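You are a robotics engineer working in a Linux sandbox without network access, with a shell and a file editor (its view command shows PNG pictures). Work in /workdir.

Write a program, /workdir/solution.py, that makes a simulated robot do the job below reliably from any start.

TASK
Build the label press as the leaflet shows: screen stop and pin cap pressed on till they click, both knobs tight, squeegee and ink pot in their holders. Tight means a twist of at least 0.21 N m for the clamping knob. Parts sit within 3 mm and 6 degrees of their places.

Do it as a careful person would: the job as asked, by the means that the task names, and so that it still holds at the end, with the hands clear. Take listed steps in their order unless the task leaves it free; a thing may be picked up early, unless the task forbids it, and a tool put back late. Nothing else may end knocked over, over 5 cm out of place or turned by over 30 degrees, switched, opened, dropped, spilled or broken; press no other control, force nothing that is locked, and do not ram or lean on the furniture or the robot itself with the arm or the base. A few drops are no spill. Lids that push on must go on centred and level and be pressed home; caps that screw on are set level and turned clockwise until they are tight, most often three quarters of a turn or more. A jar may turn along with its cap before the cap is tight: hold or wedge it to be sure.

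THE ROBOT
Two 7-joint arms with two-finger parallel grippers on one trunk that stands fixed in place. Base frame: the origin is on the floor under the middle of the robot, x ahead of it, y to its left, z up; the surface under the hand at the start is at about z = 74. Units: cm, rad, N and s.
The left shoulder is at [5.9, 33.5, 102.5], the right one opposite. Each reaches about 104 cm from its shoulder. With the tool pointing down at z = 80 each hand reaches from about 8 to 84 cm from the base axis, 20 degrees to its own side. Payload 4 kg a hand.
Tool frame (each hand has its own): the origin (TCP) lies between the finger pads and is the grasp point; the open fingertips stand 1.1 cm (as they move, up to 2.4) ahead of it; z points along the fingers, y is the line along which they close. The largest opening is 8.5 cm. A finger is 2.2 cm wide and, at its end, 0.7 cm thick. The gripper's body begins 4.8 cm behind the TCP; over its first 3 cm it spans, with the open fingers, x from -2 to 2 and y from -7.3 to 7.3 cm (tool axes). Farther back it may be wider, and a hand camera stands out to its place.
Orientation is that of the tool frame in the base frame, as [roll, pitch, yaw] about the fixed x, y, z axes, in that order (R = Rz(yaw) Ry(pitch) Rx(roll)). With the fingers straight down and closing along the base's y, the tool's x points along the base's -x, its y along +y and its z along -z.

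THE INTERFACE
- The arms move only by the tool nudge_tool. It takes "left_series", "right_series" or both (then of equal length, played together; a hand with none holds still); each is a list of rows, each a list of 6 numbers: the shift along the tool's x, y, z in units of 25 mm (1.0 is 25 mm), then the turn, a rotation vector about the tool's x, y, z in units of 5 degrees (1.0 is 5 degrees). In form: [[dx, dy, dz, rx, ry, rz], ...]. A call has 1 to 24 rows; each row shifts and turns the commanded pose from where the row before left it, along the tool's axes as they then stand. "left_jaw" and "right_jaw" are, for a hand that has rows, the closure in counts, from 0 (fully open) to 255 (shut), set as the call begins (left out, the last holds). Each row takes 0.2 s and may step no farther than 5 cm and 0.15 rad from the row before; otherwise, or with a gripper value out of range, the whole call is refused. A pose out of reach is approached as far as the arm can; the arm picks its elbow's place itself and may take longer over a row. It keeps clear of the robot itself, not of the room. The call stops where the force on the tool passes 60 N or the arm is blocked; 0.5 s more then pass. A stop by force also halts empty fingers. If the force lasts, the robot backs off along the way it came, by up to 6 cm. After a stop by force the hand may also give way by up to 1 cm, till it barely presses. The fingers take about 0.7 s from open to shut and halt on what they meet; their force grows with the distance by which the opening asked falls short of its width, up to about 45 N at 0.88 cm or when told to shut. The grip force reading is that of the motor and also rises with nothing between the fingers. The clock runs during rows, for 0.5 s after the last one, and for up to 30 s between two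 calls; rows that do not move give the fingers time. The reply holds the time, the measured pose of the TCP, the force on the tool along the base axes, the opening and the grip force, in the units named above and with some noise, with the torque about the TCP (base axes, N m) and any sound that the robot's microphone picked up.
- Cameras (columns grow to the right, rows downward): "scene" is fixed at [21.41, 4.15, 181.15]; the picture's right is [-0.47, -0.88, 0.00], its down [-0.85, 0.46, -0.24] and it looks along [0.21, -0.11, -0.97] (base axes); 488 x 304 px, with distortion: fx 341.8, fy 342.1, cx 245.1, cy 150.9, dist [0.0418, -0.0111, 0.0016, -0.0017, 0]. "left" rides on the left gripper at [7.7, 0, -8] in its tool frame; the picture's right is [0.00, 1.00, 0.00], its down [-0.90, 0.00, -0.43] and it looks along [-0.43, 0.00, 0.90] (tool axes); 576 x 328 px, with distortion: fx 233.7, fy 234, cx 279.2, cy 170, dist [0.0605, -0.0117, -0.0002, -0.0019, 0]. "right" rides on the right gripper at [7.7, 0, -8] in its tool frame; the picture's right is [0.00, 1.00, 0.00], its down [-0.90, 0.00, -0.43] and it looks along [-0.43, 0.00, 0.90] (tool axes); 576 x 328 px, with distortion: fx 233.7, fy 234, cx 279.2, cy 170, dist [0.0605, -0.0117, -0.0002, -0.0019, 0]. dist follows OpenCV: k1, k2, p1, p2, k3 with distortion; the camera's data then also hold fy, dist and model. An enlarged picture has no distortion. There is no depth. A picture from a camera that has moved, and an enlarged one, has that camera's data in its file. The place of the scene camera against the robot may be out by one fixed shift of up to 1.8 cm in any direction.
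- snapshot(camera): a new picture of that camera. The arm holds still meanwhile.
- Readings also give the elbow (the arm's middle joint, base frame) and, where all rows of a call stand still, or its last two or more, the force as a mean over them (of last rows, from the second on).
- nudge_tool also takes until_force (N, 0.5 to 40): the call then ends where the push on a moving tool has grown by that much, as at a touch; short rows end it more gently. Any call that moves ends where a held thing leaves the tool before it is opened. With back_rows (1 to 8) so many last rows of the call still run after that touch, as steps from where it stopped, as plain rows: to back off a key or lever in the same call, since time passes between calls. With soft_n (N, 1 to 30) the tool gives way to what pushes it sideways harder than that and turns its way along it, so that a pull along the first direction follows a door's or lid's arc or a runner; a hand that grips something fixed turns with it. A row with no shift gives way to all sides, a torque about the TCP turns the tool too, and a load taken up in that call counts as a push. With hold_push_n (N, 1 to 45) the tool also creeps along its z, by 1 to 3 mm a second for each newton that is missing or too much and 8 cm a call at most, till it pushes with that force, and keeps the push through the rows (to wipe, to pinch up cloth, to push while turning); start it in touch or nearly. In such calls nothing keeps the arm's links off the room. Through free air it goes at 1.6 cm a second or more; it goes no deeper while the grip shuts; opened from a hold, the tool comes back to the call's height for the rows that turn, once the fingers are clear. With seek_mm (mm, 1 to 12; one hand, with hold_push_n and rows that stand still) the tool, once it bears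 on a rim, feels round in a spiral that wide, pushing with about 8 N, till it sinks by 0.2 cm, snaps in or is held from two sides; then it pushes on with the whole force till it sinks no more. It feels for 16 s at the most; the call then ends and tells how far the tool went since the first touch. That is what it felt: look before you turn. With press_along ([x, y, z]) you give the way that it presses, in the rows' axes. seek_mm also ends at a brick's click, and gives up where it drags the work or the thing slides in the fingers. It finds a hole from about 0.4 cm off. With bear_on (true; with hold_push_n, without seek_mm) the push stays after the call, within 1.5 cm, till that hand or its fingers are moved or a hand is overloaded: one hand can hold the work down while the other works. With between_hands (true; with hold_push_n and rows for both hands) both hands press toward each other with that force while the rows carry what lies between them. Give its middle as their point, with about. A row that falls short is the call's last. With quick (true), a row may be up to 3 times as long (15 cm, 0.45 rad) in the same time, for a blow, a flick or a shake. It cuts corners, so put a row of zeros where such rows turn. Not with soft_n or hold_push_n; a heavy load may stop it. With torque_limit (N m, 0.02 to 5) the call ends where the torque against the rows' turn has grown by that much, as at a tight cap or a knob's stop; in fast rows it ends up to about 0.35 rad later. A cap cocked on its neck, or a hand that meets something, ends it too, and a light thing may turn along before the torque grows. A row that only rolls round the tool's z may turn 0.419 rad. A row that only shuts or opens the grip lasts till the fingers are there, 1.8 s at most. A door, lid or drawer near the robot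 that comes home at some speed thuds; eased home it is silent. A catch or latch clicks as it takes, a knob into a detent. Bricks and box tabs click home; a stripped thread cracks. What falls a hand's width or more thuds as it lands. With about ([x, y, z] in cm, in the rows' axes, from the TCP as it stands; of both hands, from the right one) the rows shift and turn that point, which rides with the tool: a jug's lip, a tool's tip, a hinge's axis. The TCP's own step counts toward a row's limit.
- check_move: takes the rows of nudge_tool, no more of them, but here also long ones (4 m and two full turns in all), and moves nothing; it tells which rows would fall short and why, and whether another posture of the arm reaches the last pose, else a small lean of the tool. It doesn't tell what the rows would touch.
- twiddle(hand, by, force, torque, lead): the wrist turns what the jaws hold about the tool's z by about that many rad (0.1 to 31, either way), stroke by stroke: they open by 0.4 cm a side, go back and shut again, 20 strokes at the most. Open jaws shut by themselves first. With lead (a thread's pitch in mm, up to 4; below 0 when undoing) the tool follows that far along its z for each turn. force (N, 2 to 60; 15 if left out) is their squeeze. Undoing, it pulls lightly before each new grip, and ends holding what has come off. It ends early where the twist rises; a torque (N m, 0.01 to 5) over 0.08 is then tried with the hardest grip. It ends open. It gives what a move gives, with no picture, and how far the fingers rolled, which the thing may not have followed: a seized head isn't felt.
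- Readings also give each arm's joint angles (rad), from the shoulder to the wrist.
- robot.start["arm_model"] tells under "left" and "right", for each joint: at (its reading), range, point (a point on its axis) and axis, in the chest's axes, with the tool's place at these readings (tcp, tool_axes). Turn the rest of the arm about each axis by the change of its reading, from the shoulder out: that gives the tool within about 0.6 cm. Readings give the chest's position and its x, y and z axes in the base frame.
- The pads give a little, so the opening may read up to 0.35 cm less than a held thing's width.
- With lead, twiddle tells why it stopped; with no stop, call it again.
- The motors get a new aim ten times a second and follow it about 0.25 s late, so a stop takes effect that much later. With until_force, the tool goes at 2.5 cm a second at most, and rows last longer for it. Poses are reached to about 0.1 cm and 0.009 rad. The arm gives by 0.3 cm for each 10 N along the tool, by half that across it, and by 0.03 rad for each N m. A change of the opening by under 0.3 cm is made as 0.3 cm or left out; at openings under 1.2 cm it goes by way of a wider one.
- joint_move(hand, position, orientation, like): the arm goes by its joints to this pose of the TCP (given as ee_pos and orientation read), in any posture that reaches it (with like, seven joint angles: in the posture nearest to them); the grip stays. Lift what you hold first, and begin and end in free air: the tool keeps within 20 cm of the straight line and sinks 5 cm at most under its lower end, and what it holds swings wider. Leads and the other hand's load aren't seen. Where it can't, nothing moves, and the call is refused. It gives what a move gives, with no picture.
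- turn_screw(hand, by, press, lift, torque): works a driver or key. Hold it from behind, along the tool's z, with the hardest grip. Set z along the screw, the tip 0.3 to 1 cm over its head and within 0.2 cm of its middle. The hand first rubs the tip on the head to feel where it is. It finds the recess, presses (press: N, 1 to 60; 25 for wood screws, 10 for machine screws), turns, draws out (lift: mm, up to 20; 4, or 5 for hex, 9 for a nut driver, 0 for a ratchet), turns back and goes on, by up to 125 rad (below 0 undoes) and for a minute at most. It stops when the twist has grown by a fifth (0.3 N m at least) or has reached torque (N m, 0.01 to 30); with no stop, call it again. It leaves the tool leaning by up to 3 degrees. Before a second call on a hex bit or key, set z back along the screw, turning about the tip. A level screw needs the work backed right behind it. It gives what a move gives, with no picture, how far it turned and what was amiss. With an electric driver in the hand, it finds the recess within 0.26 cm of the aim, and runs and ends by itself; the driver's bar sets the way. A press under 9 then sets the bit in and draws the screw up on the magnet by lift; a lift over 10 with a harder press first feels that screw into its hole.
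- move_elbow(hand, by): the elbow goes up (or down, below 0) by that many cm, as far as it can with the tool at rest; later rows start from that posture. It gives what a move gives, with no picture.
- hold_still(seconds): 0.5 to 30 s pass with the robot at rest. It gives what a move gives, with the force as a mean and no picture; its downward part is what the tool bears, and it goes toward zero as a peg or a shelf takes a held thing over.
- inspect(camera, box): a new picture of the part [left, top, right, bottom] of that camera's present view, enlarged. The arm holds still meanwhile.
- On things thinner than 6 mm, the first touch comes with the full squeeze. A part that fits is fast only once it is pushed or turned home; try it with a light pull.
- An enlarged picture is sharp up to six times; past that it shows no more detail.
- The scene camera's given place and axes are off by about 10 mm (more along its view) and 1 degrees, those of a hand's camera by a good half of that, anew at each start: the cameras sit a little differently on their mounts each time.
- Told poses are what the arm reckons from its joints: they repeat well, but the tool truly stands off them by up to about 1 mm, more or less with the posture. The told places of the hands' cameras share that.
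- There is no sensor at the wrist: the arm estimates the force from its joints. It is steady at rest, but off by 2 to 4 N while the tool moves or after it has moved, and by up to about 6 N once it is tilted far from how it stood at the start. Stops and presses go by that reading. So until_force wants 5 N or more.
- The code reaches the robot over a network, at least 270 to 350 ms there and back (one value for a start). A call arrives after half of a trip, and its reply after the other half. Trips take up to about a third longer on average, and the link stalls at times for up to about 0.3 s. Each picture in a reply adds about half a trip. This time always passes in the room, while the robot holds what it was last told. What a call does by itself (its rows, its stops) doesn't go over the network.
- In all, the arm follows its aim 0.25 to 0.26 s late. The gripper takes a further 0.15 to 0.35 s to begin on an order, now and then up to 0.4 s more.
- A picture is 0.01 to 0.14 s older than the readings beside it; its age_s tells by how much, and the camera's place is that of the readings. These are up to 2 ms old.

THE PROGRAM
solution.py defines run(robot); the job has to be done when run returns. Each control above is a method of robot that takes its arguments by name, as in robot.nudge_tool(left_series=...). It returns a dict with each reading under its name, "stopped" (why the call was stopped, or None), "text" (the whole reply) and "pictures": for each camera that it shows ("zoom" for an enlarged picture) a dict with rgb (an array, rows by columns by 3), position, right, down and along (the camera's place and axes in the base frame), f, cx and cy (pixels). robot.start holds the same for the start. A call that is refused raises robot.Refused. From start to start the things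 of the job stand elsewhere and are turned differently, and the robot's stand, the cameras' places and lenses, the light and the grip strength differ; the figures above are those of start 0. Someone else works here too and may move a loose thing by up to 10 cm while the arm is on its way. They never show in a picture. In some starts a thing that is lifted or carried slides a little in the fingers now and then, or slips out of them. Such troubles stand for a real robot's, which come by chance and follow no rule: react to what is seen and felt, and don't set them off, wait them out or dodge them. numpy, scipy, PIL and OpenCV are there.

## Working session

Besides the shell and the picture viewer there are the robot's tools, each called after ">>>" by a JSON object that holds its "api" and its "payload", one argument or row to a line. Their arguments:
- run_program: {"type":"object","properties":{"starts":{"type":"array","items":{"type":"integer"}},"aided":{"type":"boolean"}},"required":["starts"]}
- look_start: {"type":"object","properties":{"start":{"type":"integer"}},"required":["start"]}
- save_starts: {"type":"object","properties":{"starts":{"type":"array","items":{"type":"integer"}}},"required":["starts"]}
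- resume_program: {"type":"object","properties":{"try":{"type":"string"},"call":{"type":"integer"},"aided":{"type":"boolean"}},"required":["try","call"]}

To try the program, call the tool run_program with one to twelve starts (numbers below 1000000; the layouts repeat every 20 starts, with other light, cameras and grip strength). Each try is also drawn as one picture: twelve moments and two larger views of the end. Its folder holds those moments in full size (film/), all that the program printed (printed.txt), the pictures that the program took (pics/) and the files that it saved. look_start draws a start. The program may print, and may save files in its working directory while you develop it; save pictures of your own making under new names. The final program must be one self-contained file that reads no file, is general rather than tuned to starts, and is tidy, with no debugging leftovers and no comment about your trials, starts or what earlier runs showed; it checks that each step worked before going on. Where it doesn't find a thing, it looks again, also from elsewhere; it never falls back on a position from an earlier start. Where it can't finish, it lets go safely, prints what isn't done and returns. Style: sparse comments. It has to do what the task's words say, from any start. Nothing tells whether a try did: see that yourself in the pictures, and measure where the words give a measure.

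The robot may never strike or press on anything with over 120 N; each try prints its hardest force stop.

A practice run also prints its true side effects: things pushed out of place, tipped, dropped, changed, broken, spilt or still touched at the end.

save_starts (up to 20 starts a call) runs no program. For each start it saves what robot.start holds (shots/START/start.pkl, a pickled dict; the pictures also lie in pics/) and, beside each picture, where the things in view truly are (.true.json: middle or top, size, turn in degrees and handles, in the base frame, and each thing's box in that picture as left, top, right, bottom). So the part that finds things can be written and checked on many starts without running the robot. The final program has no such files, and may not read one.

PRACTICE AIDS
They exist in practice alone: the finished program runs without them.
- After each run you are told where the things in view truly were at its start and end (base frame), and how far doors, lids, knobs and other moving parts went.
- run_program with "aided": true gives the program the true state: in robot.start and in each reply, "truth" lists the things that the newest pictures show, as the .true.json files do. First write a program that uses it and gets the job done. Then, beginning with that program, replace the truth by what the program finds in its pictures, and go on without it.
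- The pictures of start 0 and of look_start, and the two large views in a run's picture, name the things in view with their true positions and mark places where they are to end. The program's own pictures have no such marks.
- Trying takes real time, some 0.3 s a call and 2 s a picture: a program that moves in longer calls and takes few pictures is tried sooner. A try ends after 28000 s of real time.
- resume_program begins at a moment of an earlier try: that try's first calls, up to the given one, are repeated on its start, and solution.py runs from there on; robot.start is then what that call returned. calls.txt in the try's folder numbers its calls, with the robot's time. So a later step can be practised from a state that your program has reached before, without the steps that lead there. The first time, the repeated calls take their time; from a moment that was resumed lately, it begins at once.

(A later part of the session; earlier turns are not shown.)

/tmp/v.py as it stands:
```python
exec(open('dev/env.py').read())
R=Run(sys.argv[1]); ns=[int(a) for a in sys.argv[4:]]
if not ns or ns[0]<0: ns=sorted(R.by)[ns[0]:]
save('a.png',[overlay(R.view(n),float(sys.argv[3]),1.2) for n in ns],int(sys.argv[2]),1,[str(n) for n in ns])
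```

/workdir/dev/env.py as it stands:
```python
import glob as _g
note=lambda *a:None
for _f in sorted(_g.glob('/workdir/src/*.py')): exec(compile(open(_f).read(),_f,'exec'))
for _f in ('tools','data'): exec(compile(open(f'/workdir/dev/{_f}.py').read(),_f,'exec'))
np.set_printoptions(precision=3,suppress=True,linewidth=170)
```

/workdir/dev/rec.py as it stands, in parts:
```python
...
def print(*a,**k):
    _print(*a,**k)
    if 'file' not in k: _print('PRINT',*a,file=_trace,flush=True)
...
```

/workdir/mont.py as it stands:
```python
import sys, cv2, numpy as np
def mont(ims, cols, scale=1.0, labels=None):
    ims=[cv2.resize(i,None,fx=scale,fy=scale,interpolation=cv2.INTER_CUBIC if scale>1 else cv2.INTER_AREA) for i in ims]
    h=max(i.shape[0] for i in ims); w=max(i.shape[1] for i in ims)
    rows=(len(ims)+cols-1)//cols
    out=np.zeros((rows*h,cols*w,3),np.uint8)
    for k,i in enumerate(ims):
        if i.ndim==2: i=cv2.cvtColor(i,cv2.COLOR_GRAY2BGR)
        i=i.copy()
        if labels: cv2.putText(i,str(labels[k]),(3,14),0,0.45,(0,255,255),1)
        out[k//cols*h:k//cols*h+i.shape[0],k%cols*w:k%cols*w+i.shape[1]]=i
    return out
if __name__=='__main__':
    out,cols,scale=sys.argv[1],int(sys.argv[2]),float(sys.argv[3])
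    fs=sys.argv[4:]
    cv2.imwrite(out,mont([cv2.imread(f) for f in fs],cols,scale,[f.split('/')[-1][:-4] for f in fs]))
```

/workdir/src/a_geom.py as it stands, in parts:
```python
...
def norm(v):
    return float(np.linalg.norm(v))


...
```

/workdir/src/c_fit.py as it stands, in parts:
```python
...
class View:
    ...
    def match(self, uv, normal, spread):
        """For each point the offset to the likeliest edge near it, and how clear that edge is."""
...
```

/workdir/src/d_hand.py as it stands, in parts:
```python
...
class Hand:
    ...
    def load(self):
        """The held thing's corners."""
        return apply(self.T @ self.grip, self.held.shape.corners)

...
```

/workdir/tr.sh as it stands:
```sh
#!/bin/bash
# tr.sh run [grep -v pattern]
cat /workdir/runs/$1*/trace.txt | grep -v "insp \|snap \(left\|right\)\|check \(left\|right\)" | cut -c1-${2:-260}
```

```bash
cd /workdir && for s in 111 101 104; do echo == $s; ./tr.sh 020_start$s 230 | awk '/^plan pin cap/{f=1} /^plan screen /{f=0} f' | grep -v "joint\|move_\|register\|regard" | tail -22; done
```

```text
== 111
 # 455 748.6 nudge l8 [55.37, -6.88, 82.43] F[-10.7, 24.3, 8.6] w0.0 r8 [56.44, -26.04, 82.61] F[0.6, -20.8, -0.9] w2.27 
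squeeze 22.9
 # 456 751.1 nudge l8 [55.53, -7.8, 82.29] F[-4.4, 16.9, 3.2] w0.0 r8 [56.51, -25.38, 82.65] F[1.3, -16.3, 0.7] w2.27 heard: snap
squeeze 16.8
short -0.55
 # 457 752.6 nudge l3 [55.22, -6.93, 82.33] F[0.3, -0.2, 0.1] w0.0 r3 [56.43, -25.58, 82.46] F[1.2, 6.8, -3.7] w2.27 
 # 458 754.1 nudge l3 [55.07, -4.35, 82.3] F[-0.4, -0.3, 0.9] w0.0 
 # 460 759.3 nudge l16 [34.19, 59.91, 106.01] F[-0.5, -0.1, 1.1] w0.0 
 # 461 760.6 nudge r2 [56.52, -26.43, 82.51] F[0.7, 1.1, -2.2] w2.27 {'until_force': 10} heard: pop
short 0.42
 # 462 762.0 nudge r1 [56.56, -26.43, 82.55] F[0.7, 0.8, -0.9] w3.19 {'right_jaw': 161} 
 # 463 763.6 nudge r3 [56.6, -26.46, 84.61] F[1.2, 0.1, -1.6] w3.19 
 # 464 765.1 nudge r3 [56.57, -26.49, 89.69] F[-0.4, -0.3, -1.7] w3.19 
 # 465 767.1 nudge r1 [56.57, -26.48, 89.64] F[-0.6, 0.0, -1.5] w8.51 {'right_jaw': 0} 
examine pin cap [ 0.028 -0.055 -0.023 -0. 0.002 0.009] 0.18 234 0.42 5.2
 # 470 771.6 nudge r7 [54.21, -27.67, 90.56] F[0.8, 1.6, -1.6] w8.51 {'right_jaw': 0} 
examine pin cap [-0.058 0.014 0.013 -0. 0. 0.01 ] 0.14 264 0.31 5.1
 # 475 776.9 nudge r12 [54.05, -22.67, 90.61] F[-0.8, -0.7, -0.9] w8.51 {'right_jaw': 0} 
examine pin cap [ 0.031 0.005 -0.01 -0. -0.002 -0.003] 0.26 264 0.3 5.1
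 # 481 782.6 nudge r6 [53.08, -25.17, 90.56] F[0.0, 1.6, -0.5] w8.51 {'right_jaw': 0} 
examine pin cap [ 0.054 -0.003 0.003 -0. -0. 0.019] 0.21 264 0.29 5.1
CHECKPOINT 483
== 101
line up [-0.045 0.033 0.066 0.006 0. 0. ]
 # 459 736.4 nudge r1 [47.92, -29.96, 82.38] F[-1.7, -0.3, -0.3] w2.28 
 # 460 739.3 nudge r9 [47.98, -28.51, 82.38] F[-0.8, -0.9, 0.3] w2.28 {'until_force': 9} stopped in row 9 (right hand): TOUCH
short 0.6
 # 461 744.0 nudge r3 [47.8, -27.32, 82.33] F[-0.2, -1.7, 0.9] w2.28 {'hold_push_n': 12, 'press_along': [-0.96, 0.0, 0.27], 'seek_mm': 3} the right tool went since the first touch: [-0.06, 0.99, -0.02] | stopped in row 3 (right ha
short -0.5
 # 462 746.5 nudge l8 [47.64, -9.27, 82.46] F[-0.3, 6.8, 1.4] w0.0 r8 [47.89, -27.3, 82.36] F[-1.2, -8.5, 1.1] w2.28 
squeeze 7.6
 # 463 748.9 nudge l8 [47.68, -9.37, 82.42] F[-0.7, 10.5, 2.9] w0.0 r8 [47.9, -27.3, 82.39] F[-1.5, -14.2, 1.5] w2.28 heard: snap
squeeze 12.3
short -0.5
 # 464 750.4 nudge l3 [47.7, -9.3, 82.43] F[0.4, 0.1, -1.2] w0.0 r3 [47.87, -27.32, 82.41] F[-0.2, -2.6, 0.5] w2.28 
 # 465 751.9 nudge l3 [47.65, -6.75, 82.44] F[0.8, -0.1, 0.7] w0.0 
 # 467 756.4 nudge l16 [33.67, 60.0, 105.68] F[1.5, -0.3, -1.0] w0.0 
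 # 468 757.8 nudge r3 [47.81, -27.84, 82.23] F[-1.0, 0.5, -2.4] w2.28 {'until_force': 10} 
short -0.08
 # 469 759.3 nudge r1 [47.89, -27.86, 82.35] F[-0.4, 0.7, 1.7] w3.21 {'right_jaw': 161} 
 # 470 760.8 nudge r3 [47.93, -27.87, 84.4] F[-0.6, -0.7, 0.8] w3.21 
 # 471 762.2 nudge r3 [47.88, -27.87, 89.46] F[-1.8, -0.2, -0.2] w3.21 
 # 472 764.2 nudge r1 [47.9, -27.88, 89.43] F[-2.0, -0.1, -0.2] w8.48 {'right_jaw': 0} 
examine pin cap [ 0.003 0.052 -0.003 0. -0. 0.005] 0.37 324 0.82 6.0
CHECKPOINT 474
== 104
 # 390 622.6 nudge r9 [54.37, -27.53, 82.04] F[-0.4, -0.8, -0.4] w2.28 {'until_force': 9} stopped in row 9 (right hand): TOUCH
short 0.43
 # 391 630.1 nudge r3 [54.16, -26.41, 82.1] F[2.0, -3.8, -0.1] w2.28 {'hold_push_n': 12, 'press_along': [-1.0, -0.0, 0.01], 'seek_mm': 3} the right tool went since the first touch: [-0.21, 0.91, 0.05] | stopped in row 3 (right han
short -0.6
 # 392 632.5 nudge l8 [54.82, -8.79, 82.4] F[-2.4, 2.7, 0.8] w0.0 r8 [54.16, -26.41, 82.1] F[1.5, -9.0, 0.7] w2.28 
squeeze 5.8
 # 393 634.9 nudge l8 [54.88, -8.94, 82.4] F[-3.9, 8.0, 1.4] w0.0 r8 [54.2, -26.42, 82.11] F[1.5, -14.2, 1.0] w2.28 heard: snap
squeeze 11.0
short -0.58
 # 394 636.2 nudge l3 [54.68, -8.78, 82.38] F[-1.0, -1.6, -0.7] w0.0 r3 [54.18, -26.44, 82.1] F[2.8, -4.7, 0.0] w2.28 
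 # 395 637.6 nudge l3 [54.77, -6.22, 82.35] F[-1.3, -1.2, 0.5] w0.0 
 # 397 643.1 nudge l18 [33.95, 59.77, 106.09] F[-2.1, -2.8, -0.1] w0.0 
 # 398 644.5 nudge r3 [54.29, -26.99, 82.01] F[-0.8, 3.6, -2.8] w2.28 {'until_force': 10} 
short -0.12
 # 399 645.9 nudge r1 [54.34, -27.09, 82.04] F[0.5, -1.0, -2.2] w3.19 {'right_jaw': 161} 
 # 400 647.0 nudge r2 [54.36, -27.14, 84.07] F[1.2, 0.2, -3.3] w3.19 
 # 401 648.4 nudge r3 [54.34, -27.17, 89.06] F[-0.3, 0.2, -2.4] w3.19 
 # 402 650.4 nudge r1 [54.35, -27.16, 89.04] F[-0.3, -0.1, -2.4] w8.47 {'right_jaw': 0} 
examine pin cap [-0.023 0.002 0.026 0. -0.003 0.02 ] 0.22 324 0.69 6.0
 # 407 656.3 nudge r17 [51.82, -29.23, 90.3] F[0.1, 2.1, -1.3] w8.47 {'right_jaw': 0} 
examine pin cap [ 0.059 -0.079 0.014 0. 0.004 0.007] 0.31 264 0.7 5.2
CHECKPOINT 410
```

```bash
cd /workdir && cat dev/tools.py dev/data.py | head -120; ls runs/020_start111 | head -40
```

```text
import pickle,sys,glob,json,time
sys.path.insert(0,'/workdir')
from mont import mont
def load(f,fix=None):
    p=pickle.load(open(f,'rb')); v=View(p,fix); v.pic=p; return v
def draw(v,items,scale=2,im=None,gain=1.0):
    if im is None: im=cv2.resize(np.clip(v.rgb[:,:,::-1]*gain,0,255).astype(np.uint8),None,fx=scale,fy=scale,interpolation=cv2.INTER_CUBIC)
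    for shape,T in items:
        k=v.visible(shape,T,most=5000)
        for q in v.pixels(apply(T,shape.P[k])):
            cv2.circle(im,(int(((q[0]+.5)*scale-.5)*16),int(((q[1]+.5)*scale-.5)*16)),14,(0,255,255) if shape is not None else 0,-1,cv2.LINE_AA,4)
    return im
def fitdims(build,par,free,Ts,groups,spreads,prior=None,cam=False,perview=0.03):
    """groups: list of view lists, one per pose in Ts"""
    par=dict(par); Ts=list(Ts)
    nv=sum(len(g) for g in groups)
    for sp in spreads:
        sh=build(par); n=len(free); N=n+6*len(Ts)+6+3*nv
        dP=[]
        for f in free:
            s2=build({**par,f:par[f]+1e-5})
            if len(s2.P)!=len(sh.P): s2=build({**par,f:par[f]-1e-5}); dP.append((sh.P-s2.P)/1e-5)
            else: dP.append((s2.P-sh.P)/1e-5)
        H=np.zeros((N,N)); b=np.zeros(N); got=tot=0; iv=0
        H[range(n),range(n)]=1/max(sp,0.1)**2*0.3
        c0=n+6*len(Ts)
        H[range(c0,c0+6),range(c0,c0+6)]=1/np.square([.6]*3+[.012]*3) if cam else 1e12
        for gi,(T,g) in enumerate(zip(Ts,groups)):
            o=n+6*gi; pr=np.array(prior if prior is not None else [9,9,.003,.002,.002,9])
            H[range(o,o+6),range(o,o+6)]=1/pr**2
            for v in g:
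                k=v.visible(sh,T,most=1500); iv+=1
                o2=c0+6+3*(iv-1); H[range(o2,o2+3),range(o2,o2+3)]=1/perview**2
                if not hasattr(v,'off'): v.off=np.zeros(3)
                b[o2:o2+3]=-v.off/perview**2
                if len(k)<4: continue
                r,w,J,Jc=v.pull(sh,shifted(T,v.off),k,sp); got+=w.sum(); tot+=sh.weight[k].sum()
                A=np.zeros((len(k),N)); A[:,o:o+6]=J; A[:,c0:c0+6]=Jc; A[:,o2:o2+3]=J[:,:3]
                for i in range(n): A[:,i]=(J[:,:3]*(dP[i][k]@T[:3,:3].T)).sum(1)
                w=w/max(.06,sp)**2; H+=A.T@(A*w[:,None]); b+=A.T@(w*r)
        d=np.linalg.solve(H,b)
        for i,f in enumerate(free): par[f]+=d[i]
        Ts=[nudged(T,d[n+6*gi:n+6*gi+6]) for gi,T in enumerate(Ts)]
        iv=0
        for g in groups:
            for v in g: v.off=v.off+d[c0+6+3*iv:c0+9+3*iv]; iv+=1
        if cam: fx=groups[0][0].fix; fx[:]=fx@frame(d[c0:c0+3],rot(d[c0+3:c0+6]))
    print('support %.2f'%(got/tot),{k:round(float(par[k]),3) for k in free})
    for T in Ts: print('  pose',T[:3,3].round(3),np.degrees(Rotation.from_matrix(T[:3,:3]).as_euler('xyz')).round(2))
    return par,Ts
import pickle,glob,sys,time
sys.path.insert(0,'/workdir')
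from mont import mont
def decode(p):
    return {**p,'rgb':cv2.imdecode(p['rgb'],1)}
def load_log(d):
    log=pickle.load(open(d+'/log.pkl','rb'))
    for name,kw,rep in log:
        if isinstance(rep,dict): rep['pictures']={c:decode(p) for c,p in rep.get('pictures',{}).items()}
    return log
def shots_of(log):
    """list of dict(hand,pic,kind,rep,kw)"""
    out=[]; st={}
    for n,(name,kw,rep) in enumerate(log):
        if not isinstance(rep,dict): continue
        st={**st,**rep}
        for c,p in rep['pictures'].items():
            out.append(dict(hand=kw.get('camera',c),pic=p,kind=name,rep=st,kw=kw,n=n))
    return out
SURVEYS=sorted(glob.glob('/workdir/runs/00[67]_start*'),key=lambda s:int(s.split('start')[1]))
def save(name,ims,cols,scale=1,labels=None):
    cv2.imwrite('/workdir/view/'+name,mont(ims,cols,scale,labels))
KINDS={k.name:k for k in (*PARTS,BASE,LEAFLET,STAND,CRADLE)}
class Run:
    def __init__(s,name):
        s.d=glob.glob('/workdir/runs/'+name)[0]; s.log=pickle.load(open(s.d+'/log.pkl','rb')); s.marks=pickle.load(open(s.d+'/marks.pkl','rb'))
        s.by={m['n']:i for i,m in s.marks.items()}; s.trace=open(s.d+'/trace.txt').read().split('\n')
    def state(s,i):
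        for name,kw,rep in s.log[i::-1]:
            if isinstance(rep,dict) and 'left_opening' in rep: return rep
    def view(s,n):
        i=s.by[n]; m=s.marks[i]; name,kw,rep=s.log[i]; h=kw['camera']
        v=View(decode(list(rep['pictures'].values())[0]),m['fix'][h],m['tint'][h]); v.mount=m['mount'][h]
        v.told=m.get('offset',{}).get(h,np.eye(4))@v.told; v.st=s.state(i); v.fingers=[finger_shape(round(v.st[h+'_opening'],1))]
        v.things=[(KINDS[a],T,f) for a,T,f in m['things']]; v.hand=h; v.mark=m
        v.held=(KINDS[m['held'][h][0]],v.tool@m['held'][h][1]) if h in m['held'] else None
        return v
    def before(s,word):
        """call numbers of the last picture before each trace line that starts with word"""
        out=[]; last=None
        for l in s.trace:
            p=l.split()
            if len(p)>2 and p[0]=='#' and p[2] in('insp','snap'): last=int(p[1])
            if l.startswith(word): out.append(last)
        return out
def overlay(v,scale=1.5,gain=1.0,extra=()):
    items=[(k.shape,T) for k,T,f in v.things]+([(v.held[0].shape,v.held[1])] if v.held else [])+list(extra)
    im=cv2.resize(np.clip(v.rgb[:,:,::-1]*gain,0,255).astype(np.uint8),None,fx=scale,fy=scale,interpolation=cv2.INTER_CUBIC)
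    for n,(shape,T) in enumerate(items):
        k=v.visible(shape,T,items[:n]+items[n+1:],most=5000)
        for q in v.pixels(apply(T,shape.P[k])): cv2.circle(im,(int(((q[0]+.5)*scale-.5)*16),int(((q[1]+.5)*scale-.5)*16)),16,(0,255,255) if shape is BASE.shape else (255,255,0),-1,cv2.LINE_AA,4)
    return im
calls.txt
film
film.png
log.pkl
marks.pkl
pics
printed.txt
solution.py
state_0.pkl
state_182.pkl
state_229.pkl
state_260.pkl
state_290.pkl
state_318.pkl
state_344.pkl
state_372.pkl
state_416.pkl
state_483.pkl
state_510.pkl
state_561.pkl
state_612.pkl
state_666.pkl
state_693.pkl
trace.txt
```

```bash
cd /workdir && ./tr.sh 020_start109 200 | awk '/^plan hinge block/{f=1} f' | grep -v "register\|^ # [0-9]* [0-9.]* \(joint\|move_\)" | head -60; echo ======; ./tr.sh 020_start107 200 | grep -B9 -A12 "slipped" | head -50
```

```text
plan hinge block [144 132] [136 120] [0. 0.]
 # 553 1142.3 nudge r10 [34.12, -59.92, 106.04] F[-0.4, 0.5, -0.4] w8.5 
 # 556 1152.5 nudge l3 [28.26, 0.89, 87.28] F[-2.0, -0.2, -1.1] w8.5 {'left_jaw': 0} 
relook hinge block [ 0.28 0.14 -0. 0. -0. 0. ] 0.51 0.85
 # 559 1154.9 nudge l3 [28.57, 1.01, 85.24] F[-3.0, -0.8, 0.2] w5.63 {'left_jaw': 87} 
 # 560 1157.8 nudge l2 [28.58, 0.98, 80.22] F[-1.9, -3.5, -3.0] w5.63 {'until_force': 9} 
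 # 561 1159.9 nudge l1 [28.58, 0.99, 80.25] F[-2.0, -3.2, -3.1] w3.18 {'left_jaw': 255} 
 # 562 1161.4 nudge l3 [28.58, 0.99, 82.32] F[-1.5, -2.1, -3.1] w3.18 
 # 563 1162.9 nudge l3 [28.59, 1.01, 87.28] F[-2.3, -3.0, -3.1] w3.18 
regard hinge block (([-0.03, -0.01, -0.01, -0. , -0.01, -0. ]), 0.52, 0.78) (([-0.08, -0.01, -0. , -0. , 0.01, -0. ]), 0.67, 0.92)
 # 566 1167.3 nudge l24 [34.27, -3.96, 89.34] F[-2.2, -4.2, -0.4] w0.0 stopped in row 12 (left hand): the held thing left the tool; the commanded pose is now the measured one
PRINT the hinge block slipped out of the fingers
CHECKPOINT 566
plan hinge block [ 56 114] [136 120] [0.59 0. ]
 # 568 1173.1 nudge l18 [33.9, 60.06, 105.85] F[-3.8, -1.4, -2.7] w0.0 
 # 571 1180.0 nudge r3 [56.94, -24.22, 87.36] F[-0.3, -0.6, 1.6] w8.5 {'right_jaw': 0} 
relook hinge block [-0.09 -0.01 -0. -0. -0. -0. ] 0.47 0.82
 # 574 1182.5 nudge r3 [56.91, -24.28, 85.36] F[-0.6, -1.3, 2.7] w5.63 {'right_jaw': 87} 
 # 575 1185.4 nudge r2 [56.88, -24.28, 80.3] F[-0.6, -1.5, 1.4] w5.63 {'until_force': 9} 
 # 576 1187.4 nudge r1 [56.89, -24.27, 80.35] F[-2.6, -0.2, 1.7] w3.18 {'right_jaw': 255} 
 # 577 1188.9 nudge r3 [56.83, -24.3, 82.36] F[-1.3, -1.0, 0.2] w3.18 
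 # 578 1190.3 nudge r3 [56.85, -24.26, 87.43] F[-0.1, 0.1, -0.6] w3.18 
regard hinge block (([-0.08, 0.04, -0.03, -0. , 0.01, 0. ]), 0.72, 0.92) (([-0.21, 0.03, 0.12, -0. , 0.02, 0. ]), 0.32, 0.51)
 # 581 1194.4 nudge r10 [48.06, -15.87, 84.91] F[0.0, 0.6, -1.2] w3.18 
regard hinge block (([ 0.1 , 0.02, 0.05, -0. , 0. , 0. ]), 0.48, 0.71) (([ 0.03, 0.01, 0.15, -0. , 0.01, 0. ]), 0.65, 0.88)
line up [ 0.003 0.261 -1.151 0.003 -0.009 0. ]
 # 585 1197.5 nudge r2 [48.01, -15.63, 83.71] F[-0.5, -1.7, 1.2] w3.18 
regard hinge block (([-0.01, 0. , 0. , -0. , -0. , 0. ]), 0.6, 0.83) (([-0.1 , -0.02, 0.14, -0. , 0.01, -0. ]), 0.62, 0.85)
line up [-0.034 0.008 0.026 0.002 0. -0.002]
 # 588 1200.0 nudge r1 [47.94, -15.64, 83.66] F[-0.2, -0.3, 0.4] w3.18 
 # 589 1203.4 nudge r11 [47.99, -15.61, 81.21] F[-0.1, 0.5, 2.3] w3.18 {'until_force': 9} 
short -0.03
 # 590 1205.0 nudge r1 [47.95, -15.6, 81.08] F[-1.0, -1.6, 2.6] w4.03 {'right_jaw': 134} 
 # 591 1206.4 nudge r2 [47.93, -15.51, 83.13] F[1.8, -1.3, 1.2] w4.03 
 # 592 1207.8 nudge r3 [47.99, -15.52, 88.14] F[-0.9, 0.4, 0.9] w4.03 
 # 593 1209.7 nudge r1 [47.91, -15.49, 88.1] F[-1.2, 0.2, 1.3] w8.5 {'right_jaw': 0} 
examine hinge block [ 0.059 -0.045 -0.085 -0.006 -0.008 0.002] 0.58 312 0.89 13.4
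CHECKPOINT 595
hint [34.4 -4. 89.1]
 # 598 1215.1 nudge r12 [30.86, -3.86, 97.4] F[-0.2, -0.5, -0.3] w8.5 {'right_jaw': 0} 
hint [44.1 -2. 75.9]
 # 602 1218.2 nudge r3 [40.64, -1.95, 97.35] F[-0.6, -1.2, -0.4] w8.5 {'right_jaw': 0} 
 # 605 1223.8 nudge r13 [33.79, -59.84, 106.06] F[-0.3, -2.1, 1.5] w8.5 
 # 609 1230.4 nudge l1 [50.38, 15.06, 105.28] F[0.0, -1.7, 0.4] w8.5 {'left_jaw': 0} 
 # 614 1240.9 nudge l1 [26.44, 18.08, 105.3] F[-1.2, -3.3, -1.7] w8.5 {'left_jaw': 0} 
 # 618 1251.0 nudge l1 [33.99, 60.03, 105.95] F[-2.1, -1.9, -2.7] w8.5 
 # 622 1257.1 nudge r1 [50.46, -19.87, 105.39] F[-1.2, -1.1, 1.4] w8.5 {'right_jaw': 0} 
 # 627 1265.4 nudge r1 [50.45, -54.81, 105.39] F[1.1, -1.2, 1.4] w8.5 {'right_jaw': 0} 
 # 632 1274.7 nudge r1 [26.51, -57.95, 105.36] F[1.3, -0.1, 0.4] w8.5 {'right_jaw': 0} 
 # 637 1291.5 nudge r1 [26.46, -19.85, 105.31] F[2.5, -2.0, 1.9] w8.5 {'right_jaw': 0} 
 # 641 1301.3 nudge r1 [33.94, -59.99, 106.02] F[-0.3, -0.3, 1.7] w8.5 
 # 645 1308.9 nudge l1 [38.46, 0.08, 99.32] F[-1.2, -2.3, -1.6] w8.5 {'left_jaw': 0} 
 # 649 1313.3 nudge l6 [64.38, 7.96, 99.35] F[-1.9, -0.9, -1.4] w8.5 {'left_jaw': 0} 
 # 653 1318.3 nudge l8 [40.65, 36.13, 99.44] F[-0.9, -2.7, -1.1] w8.5 {'left_jaw': 0} 
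 # 657 1323.1 nudge l9 [18.26, 2.23, 99.11] F[-0.9, -2.5, -2.1] w8.5 {'left_jaw': 0} 
 # 661 1327.9 nudge l8 [27.3, 36.01, 98.85] F[-1.2, -1.4, -0.6] w8.5 {'left_jaw': 0} 
 # 664 1331.2 nudge l6 [33.86, 60.09, 106.07] F[-3.4, -1.1, 0.6] w8.5 
 # 668 1341.2 nudge r1 [38.49, -37.92, 99.33] F[-1.2, -1.0, 3.0] w8.5 {'right_jaw': 0} 
 # 672 1346.3 nudge r6 [64.34, -39.99, 99.52] F[-2.1, -0.9, 0.0] w8.5 {'right_jaw': 0} 
 # 673 1348.2 nudge r1 [64.5, -39.99, 101.01] F[-1.5, 0.4, -0.3] w8.5 
======
 # 263 459.2 nudge r4 [44.98, 20.33, 87.26] F[0.8, 0.2, -0.7] w8.51 {'right_jaw': 0} 
relook hinge block [ 0.2 -0.02 -0. 0. 0. -0.01] 0.52 0.89
 # 266 461.5 nudge r3 [45.2, 20.37, 85.31] F[0.0, 0.1, -1.4] w5.63 {'right_jaw': 87} 
 # 267 464.4 nudge r2 [45.21, 20.39, 80.31] F[0.9, -0.7, 0.4] w5.63 {'until_force': 9} 
 # 268 466.0 nudge r1 [45.2, 20.4, 80.29] F[2.2, -1.4, -1.0] w3.19 {'right_jaw': 255} 
 # 269 467.4 nudge r3 [45.25, 20.41, 82.32] F[1.1, -1.0, -2.0] w3.19 
 # 270 468.9 nudge r3 [45.27, 20.42, 87.32] F[1.3, -0.5, -1.9] w3.19 
regard hinge block (([-0.16, 0.05, -0.06, -0. , -0.01, 0. ]), 0.55, 0.79) (([-0.39, 0.05, 0.14, 0. , 0.02, 0. ]), 0.42, 0.66)
 # 273 472.9 nudge r24 [48.08, 8.3, 89.39] F[0.9, -0.3, -1.0] w0.0 heard: thud | stopped in row 11 (right hand): the held thing left the tool; the commanded pose is now the measured one
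PRINT the hinge block slipped out of the fingers
CHECKPOINT 273
plan hinge block [ 0 134] [136 136] [inf 0.]
 # 275 478.3 nudge r13 [68.19, -47.36, 87.35] F[0.9, 0.4, -1.2] w8.51 {'right_jaw': 0} 
relook hinge block [ 0.16 0.06 -0. 0. 0. 0.01] 0.51 0.83
 # 278 481.4 nudge r3 [68.34, -47.5, 85.34] F[-0.2, -1.8, 0.2] w5.63 {'right_jaw': 87} 
 # 279 484.2 nudge r2 [68.34, -47.56, 80.31] F[-0.5, -0.7, -0.4] w5.63 {'until_force': 9} 
 # 280 485.9 nudge r1 [68.33, -47.56, 80.33] F[-0.1, -0.6, -0.3] w3.19 {'right_jaw': 255} 
 # 281 487.3 nudge r3 [68.3, -47.58, 82.33] F[0.9, -1.1, -1.3] w3.19 
 # 282 488.8 nudge r3 [68.3, -47.68, 87.31] F[1.0, -1.3, -2.6] w3.19 
regard hinge block (([ 0.01, 0.05, -0.01, -0. , 0.01, 0. ]), 0.6, 0.83) (([ 0.01, 0.05, -0.02, -0.01, 0.01, 0. ]), 0.59, 0.82)
 # 285 492.9 nudge r10 [53.16, -13.88, 84.92] F[0.0, 0.3, -1.8] w3.19 
register [ 0.019 -0.003 0.111 0.002 0.002 -0.003] 0.62 442
```

View /workdir/runs/020_start109/film.png

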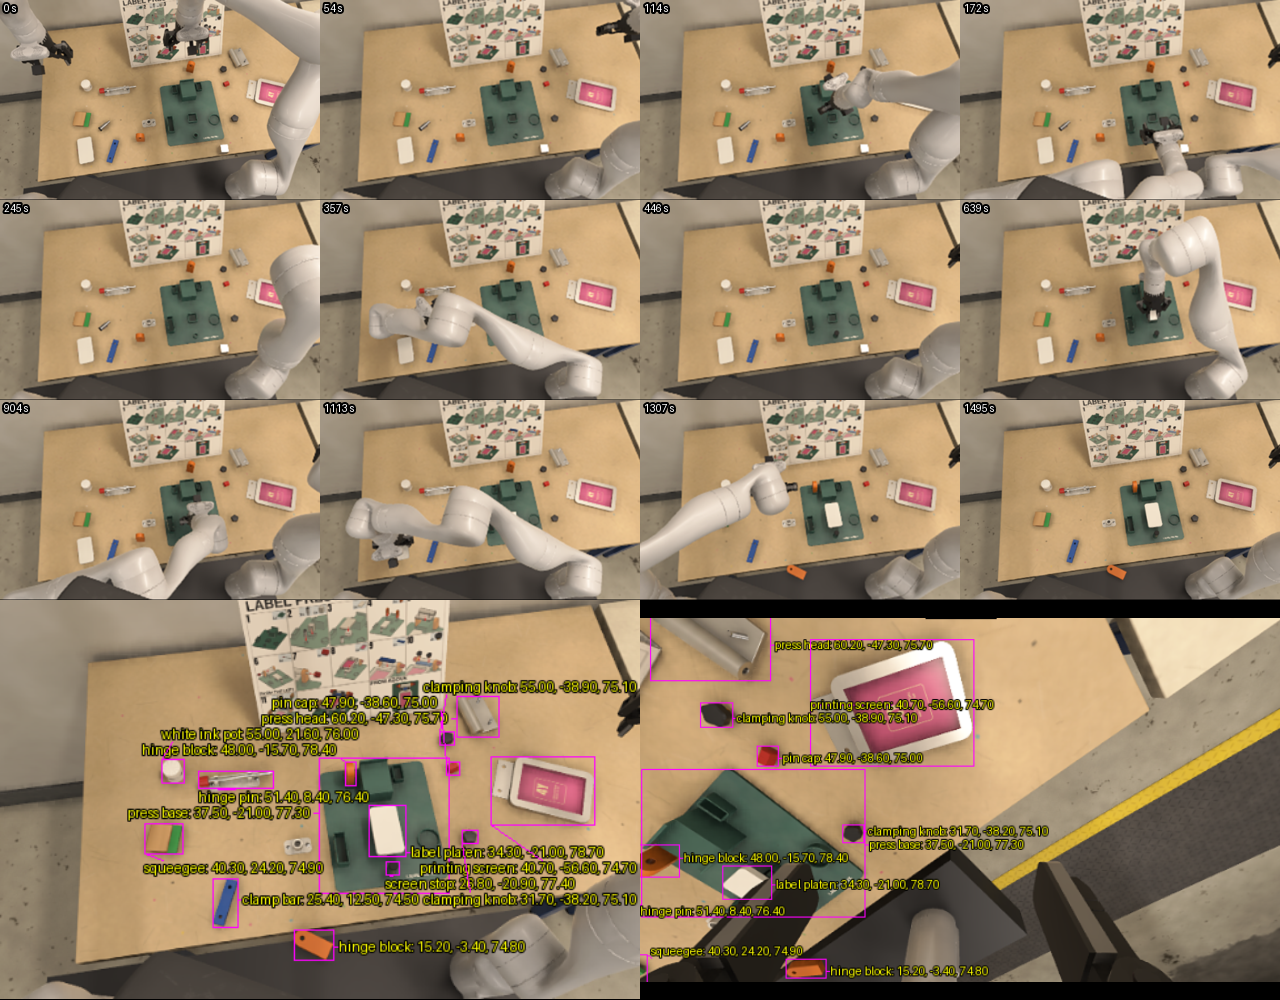

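```bash
cd /workdir && python3 - <<'E'
import json,glob
f=sorted(glob.glob('shots/9/pics/*scene*.true.json'))[0]
d=json.load(open(f)); print([k for k in d])
for t in d['things']: print({k:v for k,v in t.items() if k!='box'})
E
ls start0 start0/pics; tail -5 runs/020_start101/printed.txt
```

```text
['time_s', 'things']
{'name': 'press base', 'centre': [37.5, -21.0, 77.3], 'size': [23.0, 26.6, 6.6], 'yaw': -90.0, 'tilt': 0, 'foot_top_z': [74.0, 80.6]}
{'name': 'platen post', 'centre': [19.9, -30.7, 76.0], 'size': [3.0, 3.0, 4.0], 'yaw': -5.0, 'tilt': 0, 'foot_top_z': [74.0, 78.0]}
{'name': 'label platen', 'centre': [27.1, 22.9, 75.0], 'size': [5.6, 10.0, 2.0], 'yaw': 95.0, 'tilt': 0, 'foot_top_z': [74.0, 76.0]}
{'name': 'hinge block', 'centre': [28.5, 1.0, 77.7], 'size': [1.6, 3.2, 7.4], 'yaw': -8.0, 'tilt': 0, 'foot_top_z': [74.0, 81.4]}
{'name': 'hinge block', 'centre': [57.0, -24.2, 77.7], 'size': [1.6, 3.2, 7.4], 'yaw': -27.0, 'tilt': 0, 'foot_top_z': [74.0, 81.4]}
{'name': 'press head', 'centre': [60.2, -47.3, 75.7], 'size': [9.0, 6.5, 3.4], 'yaw': 11.0, 'tilt': 0, 'foot_top_z': [74.0, 77.4]}
{'name': 'hinge pin', 'centre': [51.4, 8.4, 76.4], 'size': [2.3, 2.3, 15.6], 'yaw': 0.0, 'tilt': 90, 'foot_top_z': [75.0, 77.7]}
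{'name': 'printing screen', 'centre': [40.7, -56.6, 74.7], 'size': [12.0, 20.0, 1.4], 'yaw': -24.0, 'tilt': 0, 'foot_top_z': [74.0, 75.4]}
{'name': 'clamp bar', 'centre': [25.4, 12.5, 74.5], 'size': [9.0, 2.2, 1.1], 'yaw': -22.0, 'tilt': 0, 'foot_top_z': [74.0, 75.1]}
{'name': 'squeegee', 'centre': [40.3, 24.2, 74.9], 'size': [1.8, 6.0, 6.4], 'yaw': -103.0, 'tilt': 90, 'foot_top_z': [74.0, 75.8]}
{'name': 'white ink pot', 'centre': [55.0, 21.6, 76.0], 'size': [4.0, 4.0, 4.0], 'yaw': 118.0, 'tilt': 0, 'foot_top_z': [74.0, 78.0]}
{'name': 'pin cap', 'centre': [47.9, -38.6, 75.0], 'size': [2.0, 2.3, 2.2], 'yaw': 106.0, 'tilt': 90, 'foot_top_z': [74.0, 76.0]}
{'name': 'screen stop', 'centre': [36.3, 15.1, 74.9], 'size': [1.9, 1.9, 5.3], 'yaw': -55.0, 'tilt': 90, 'foot_top_z': [74.0, 75.9]}
{'name': 'clamping knob', 'centre': [55.0, -38.9, 75.1], 'size': [2.9, 2.9, 2.3], 'yaw': 29.0, 'tilt': 0, 'foot_top_z': [74.0, 76.3]}
{'name': 'clamping knob', 'centre': [31.7, -38.2, 75.1], 'size': [2.9, 2.9, 2.3], 'yaw': 83.0, 'tilt': 0, 'foot_top_z': [74.0, 76.3]}
{'name': 'leaflet', 'centre': [72.3, -18.9, 87.3], 'size': [42.0, 19.3, 26.5], 'yaw': -88.0, 'tilt': 0, 'foot_top_z': [74.0, 100.5]}
start0:
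pics

start0/pics:
000_left.json
000_left.png
000_right.json
000_right.png
000_scene.json
000_scene.png
the screen stop does not click
the screen stop is no longer where it lay
The press is built.
# real 1627 s, waiting 1570 s; robot 1474 s
```

View /workdir/start0/pics/000_scene.png

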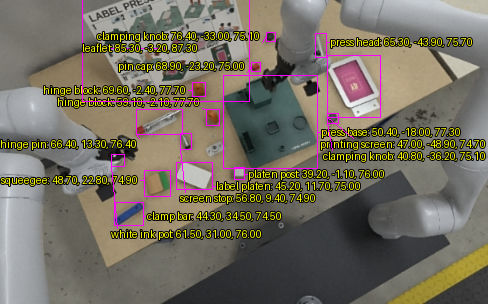

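```bash
cd /workdir && ./tr.sh 020_start111 >/dev/null; grep -n "insp" runs/020_start111/trace.txt | awk '$3>=466 && $3<=484' | cut -c1-60; python3 /tmp/v.py 020_start111 2 1.1 467 472 477 483
```

```text
503: # 467 insp right [228, 142, 337, 205]
508: # 472 insp right [223, 133, 337, 198]
514: # 478 insp right [223, 132, 337, 197]
519: # 483 insp right [231, 137, 332, 195]
```

View /workdir/view/a.png

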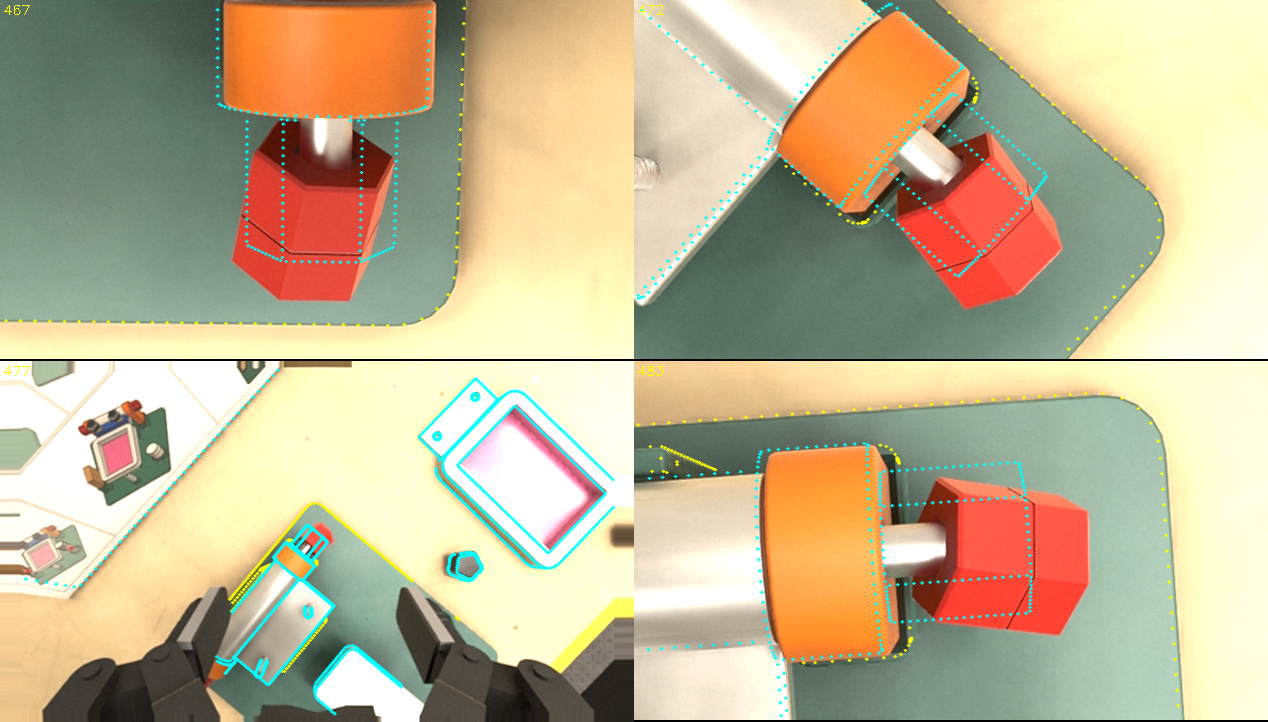

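```bash
cd /workdir && python3 - <<'E'
import glob,re,collections,numpy as np
D=collections.defaultdict(list)
for f in sorted(glob.glob('runs/020_*/trace.txt')):
    for l in open(f):
        m=re.match(r'examine (.*?) \[(.*)\] (\S+) (\S+) (\S+) (\S+)',l)
        if m: D[m[1]].append((f[14:17],np.array(m[2].split(),float),*map(float,m.groups()[2:])))
for k,v in D.items():
    print(k,' '.join('%s:%.2f/%.2f/%.0f/%.2f'%(a[0][1:],a[2],a[4],a[5],np.linalg.norm(a[1][:3])) for a in v))
E
```

```text
screen stop 00:0.60/0.07/8/0.05 01:0.49/0.21/8/0.06 02:0.61/0.21/8/0.03 03:0.56/0.57/5/0.12 04:0.69/0.42/5/0.10 05:0.63/0.02/8/0.04 06:0.39/-0.04/8/0.11 07:0.62/0.38/5/0.10 08:0.50/0.06/8/0.02 09:0.64/0.01/8/0.05 10:0.58/-0.07/8/0.06 11:0.38/0.03/8/0.04
platen post 00:0.70/0.64/12/0.01 01:0.72/0.62/13/0.03 02:0.51/0.58/12/0.04 03:0.66/0.26/13/0.02 04:0.71/0.63/12/0.07 05:0.69/0.42/13/0.03 06:0.67/0.58/12/0.05 07:0.67/0.66/12/0.04 08:0.71/0.58/13/0.06 09:0.71/0.24/13/0.04 10:0.54/0.59/13/0.12 11:0.70/0.64/13/0.09
platen 00:0.72/0.98/58/0.06 01:0.76/0.96/57/0.06 02:0.65/0.98/58/0.06 03:0.72/0.87/58/0.06 04:0.78/0.98/58/0.06 05:0.68/0.83/58/0.08 06:0.74/0.98/58/0.06 07:0.75/0.98/58/0.08 08:0.81/0.98/57/0.06 09:0.76/-0.26/59/0.07 10:0.80/0.98/58/0.06 11:0.71/0.04/58/0.08
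hinge block 00:0.62/0.95/9/0.12 00:0.64/0.90/8/0.10 01:0.44/0.89/9/0.08 01:0.49/0.93/14/0.03 02:0.62/0.92/12/0.05 02:0.70/0.92/9/0.11 03:0.45/0.86/14/0.13 03:0.55/0.87/14/0.04 04:0.52/0.89/14/0.04 04:0.52/0.96/8/0.06 05:0.53/0.91/16/0.06 05:0.59/0.96/14/0.03 06:0.52/0.92/13/0.06 06:0.48/0.84/13/0.11 07:0.49/0.87/14/0.07 07:0.56/0.93/10/0.01 08:0.59/0.63/11/0.13 08:0.52/0.91/18/0.06 09:0.58/0.89/13/0.11 10:0.55/0.90/14/0.06 10:0.54/0.94/13/0.08 11:0.47/0.90/13/0.06 11:0.47/0.76/13/0.10
press head 00:0.58/0.87/52/0.07 01:0.51/0.91/52/0.05 02:0.41/0.93/52/0.19 03:0.38/0.89/55/0.22 04:0.50/0.92/53/0.08 05:0.58/0.92/52/0.09 06:0.48/0.87/54/0.07 07:0.54/0.85/53/0.07 08:0.42/0.94/55/0.28 10:0.57/0.90/53/0.06 11:0.52/0.84/53/0.07
hinge pin 00:0.26/0.62/9/0.05 00:0.39/0.65/5/0.47 00:0.39/0.61/5/0.48 00:0.25/0.64/5/0.45 01:0.47/0.78/8/0.09 02:0.33/0.65/6/0.46 02:0.23/0.51/4/0.38 02:0.24/0.53/5/0.50 02:0.17/0.53/5/0.48 03:0.35/0.78/6/0.18 04:0.42/0.81/8/0.05 05:0.54/0.79/8/0.10 06:0.47/0.77/8/0.08 07:0.55/0.76/8/0.13 08:0.57/0.79/8/0.15 10:0.42/0.79/8/0.07 11:0.55/0.77/7/0.12
pin cap 01:0.37/0.82/6/0.05 02:0.60/0.74/4/0.20 03:0.30/0.61/6/0.09 03:0.31/0.71/5/0.08 04:0.22/0.69/6/0.03 04:0.31/0.70/5/0.10 05:0.66/0.61/4/0.18 06:0.26/0.62/6/0.11 06:0.36/0.69/5/0.05 07:0.63/0.69/4/0.13 08:0.47/0.79/6/0.06 10:0.68/0.67/4/0.20 11:0.18/0.42/5/0.07 11:0.14/0.31/5/0.06 11:0.26/0.30/5/0.03 11:0.21/0.29/5/0.05
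screen 01:0.56/0.65/222/0.15 02:0.38/0.73/226/0.26 03:0.47/0.37/232/0.10 04:0.52/0.76/222/0.11 05:0.66/0.74/221/0.11 06:0.53/0.78/221/0.11 07:0.55/0.63/210/0.18 08:0.52/0.75/221/0.08 10:0.68/0.73/226/0.22 11:0.40/0.68/217/0.16
clamp bar 01:0.36/0.89/19/0.05 02:0.57/0.96/19/0.07 03:0.56/0.89/19/0.03 04:0.31/0.87/19/0.04 05:0.57/0.87/19/0.09 06:0.38/0.87/19/0.06 07:0.65/0.95/19/0.05 08:0.44/0.86/19/0.09 10:0.55/0.88/19/0.05 11:0.43/0.88/19/0.05
knob 01:0.40/0.70/7/0.30 01:0.38/0.74/7/0.17 01:0.42/0.81/7/0.23 01:0.34/0.80/7/0.10 02:0.45/0.82/7/0.29 02:0.41/0.81/7/0.14 02:0.43/0.81/7/0.13 02:0.42/0.83/7/0.04 03:0.45/0.84/7/0.12 03:0.51/0.78/7/0.15 03:0.36/0.75/7/0.22 03:0.49/0.81/7/0.15 04:0.44/0.85/7/0.14 04:0.48/0.76/7/0.16 04:0.48/0.87/7/0.04 04:0.54/0.83/7/0.12 05:0.44/0.84/7/0.12 05:0.53/0.80/7/0.16 05:0.43/0.79/7/0.22 05:0.49/0.81/7/0.14 06:0.44/0.71/7/0.29 06:0.54/0.87/7/0.16 06:0.46/0.87/7/0.07 06:0.54/0.81/7/0.13 07:0.36/0.72/7/0.26 07:0.42/0.71/7/0.14 07:0.49/0.85/7/0.07 07:0.52/0.81/7/0.12 08:0.49/0.83/7/0.11 08:0.56/0.79/7/0.16 08:0.49/0.84/7/0.07 08:0.50/0.80/7/0.13 10:0.51/0.82/7/0.12 10:0.50/0.77/7/0.16 10:0.44/0.83/7/0.08 10:0.54/0.81/7/0.10 11:0.40/0.72/7/0.30 11:0.44/0.74/7/0.16 11:0.51/0.89/7/0.04 11:0.52/0.85/7/0.15
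ink pot 01:0.55/0.82/16/0.02 03:0.61/0.43/17/0.11 04:0.60/0.92/14/0.09 05:0.63/0.68/18/0.09 06:0.57/0.87/16/0.08 07:0.61/0.87/17/0.07 08:0.57/0.86/16/0.11 10:0.55/0.83/16/0.08 11:0.58/0.77/17/0.05
squeegee 01:0.27/0.01/15/0.03 01:0.22/0.81/14/0.04 01:0.22/0.87/14/0.02 01:0.24/0.88/13/0.08 03:0.75/-0.06/28/0.08 04:0.29/0.19/14/0.05 04:0.31/0.82/14/0.05 05:0.59/0.01/27/0.09 06:0.36/0.65/15/0.08 07:0.33/0.06/14/0.05 08:0.28/0.72/15/0.05 08:0.32/0.91/14/0.02 10:0.51/-0.05/27/0.08 11:0.48/-0.05/27/0.08
```

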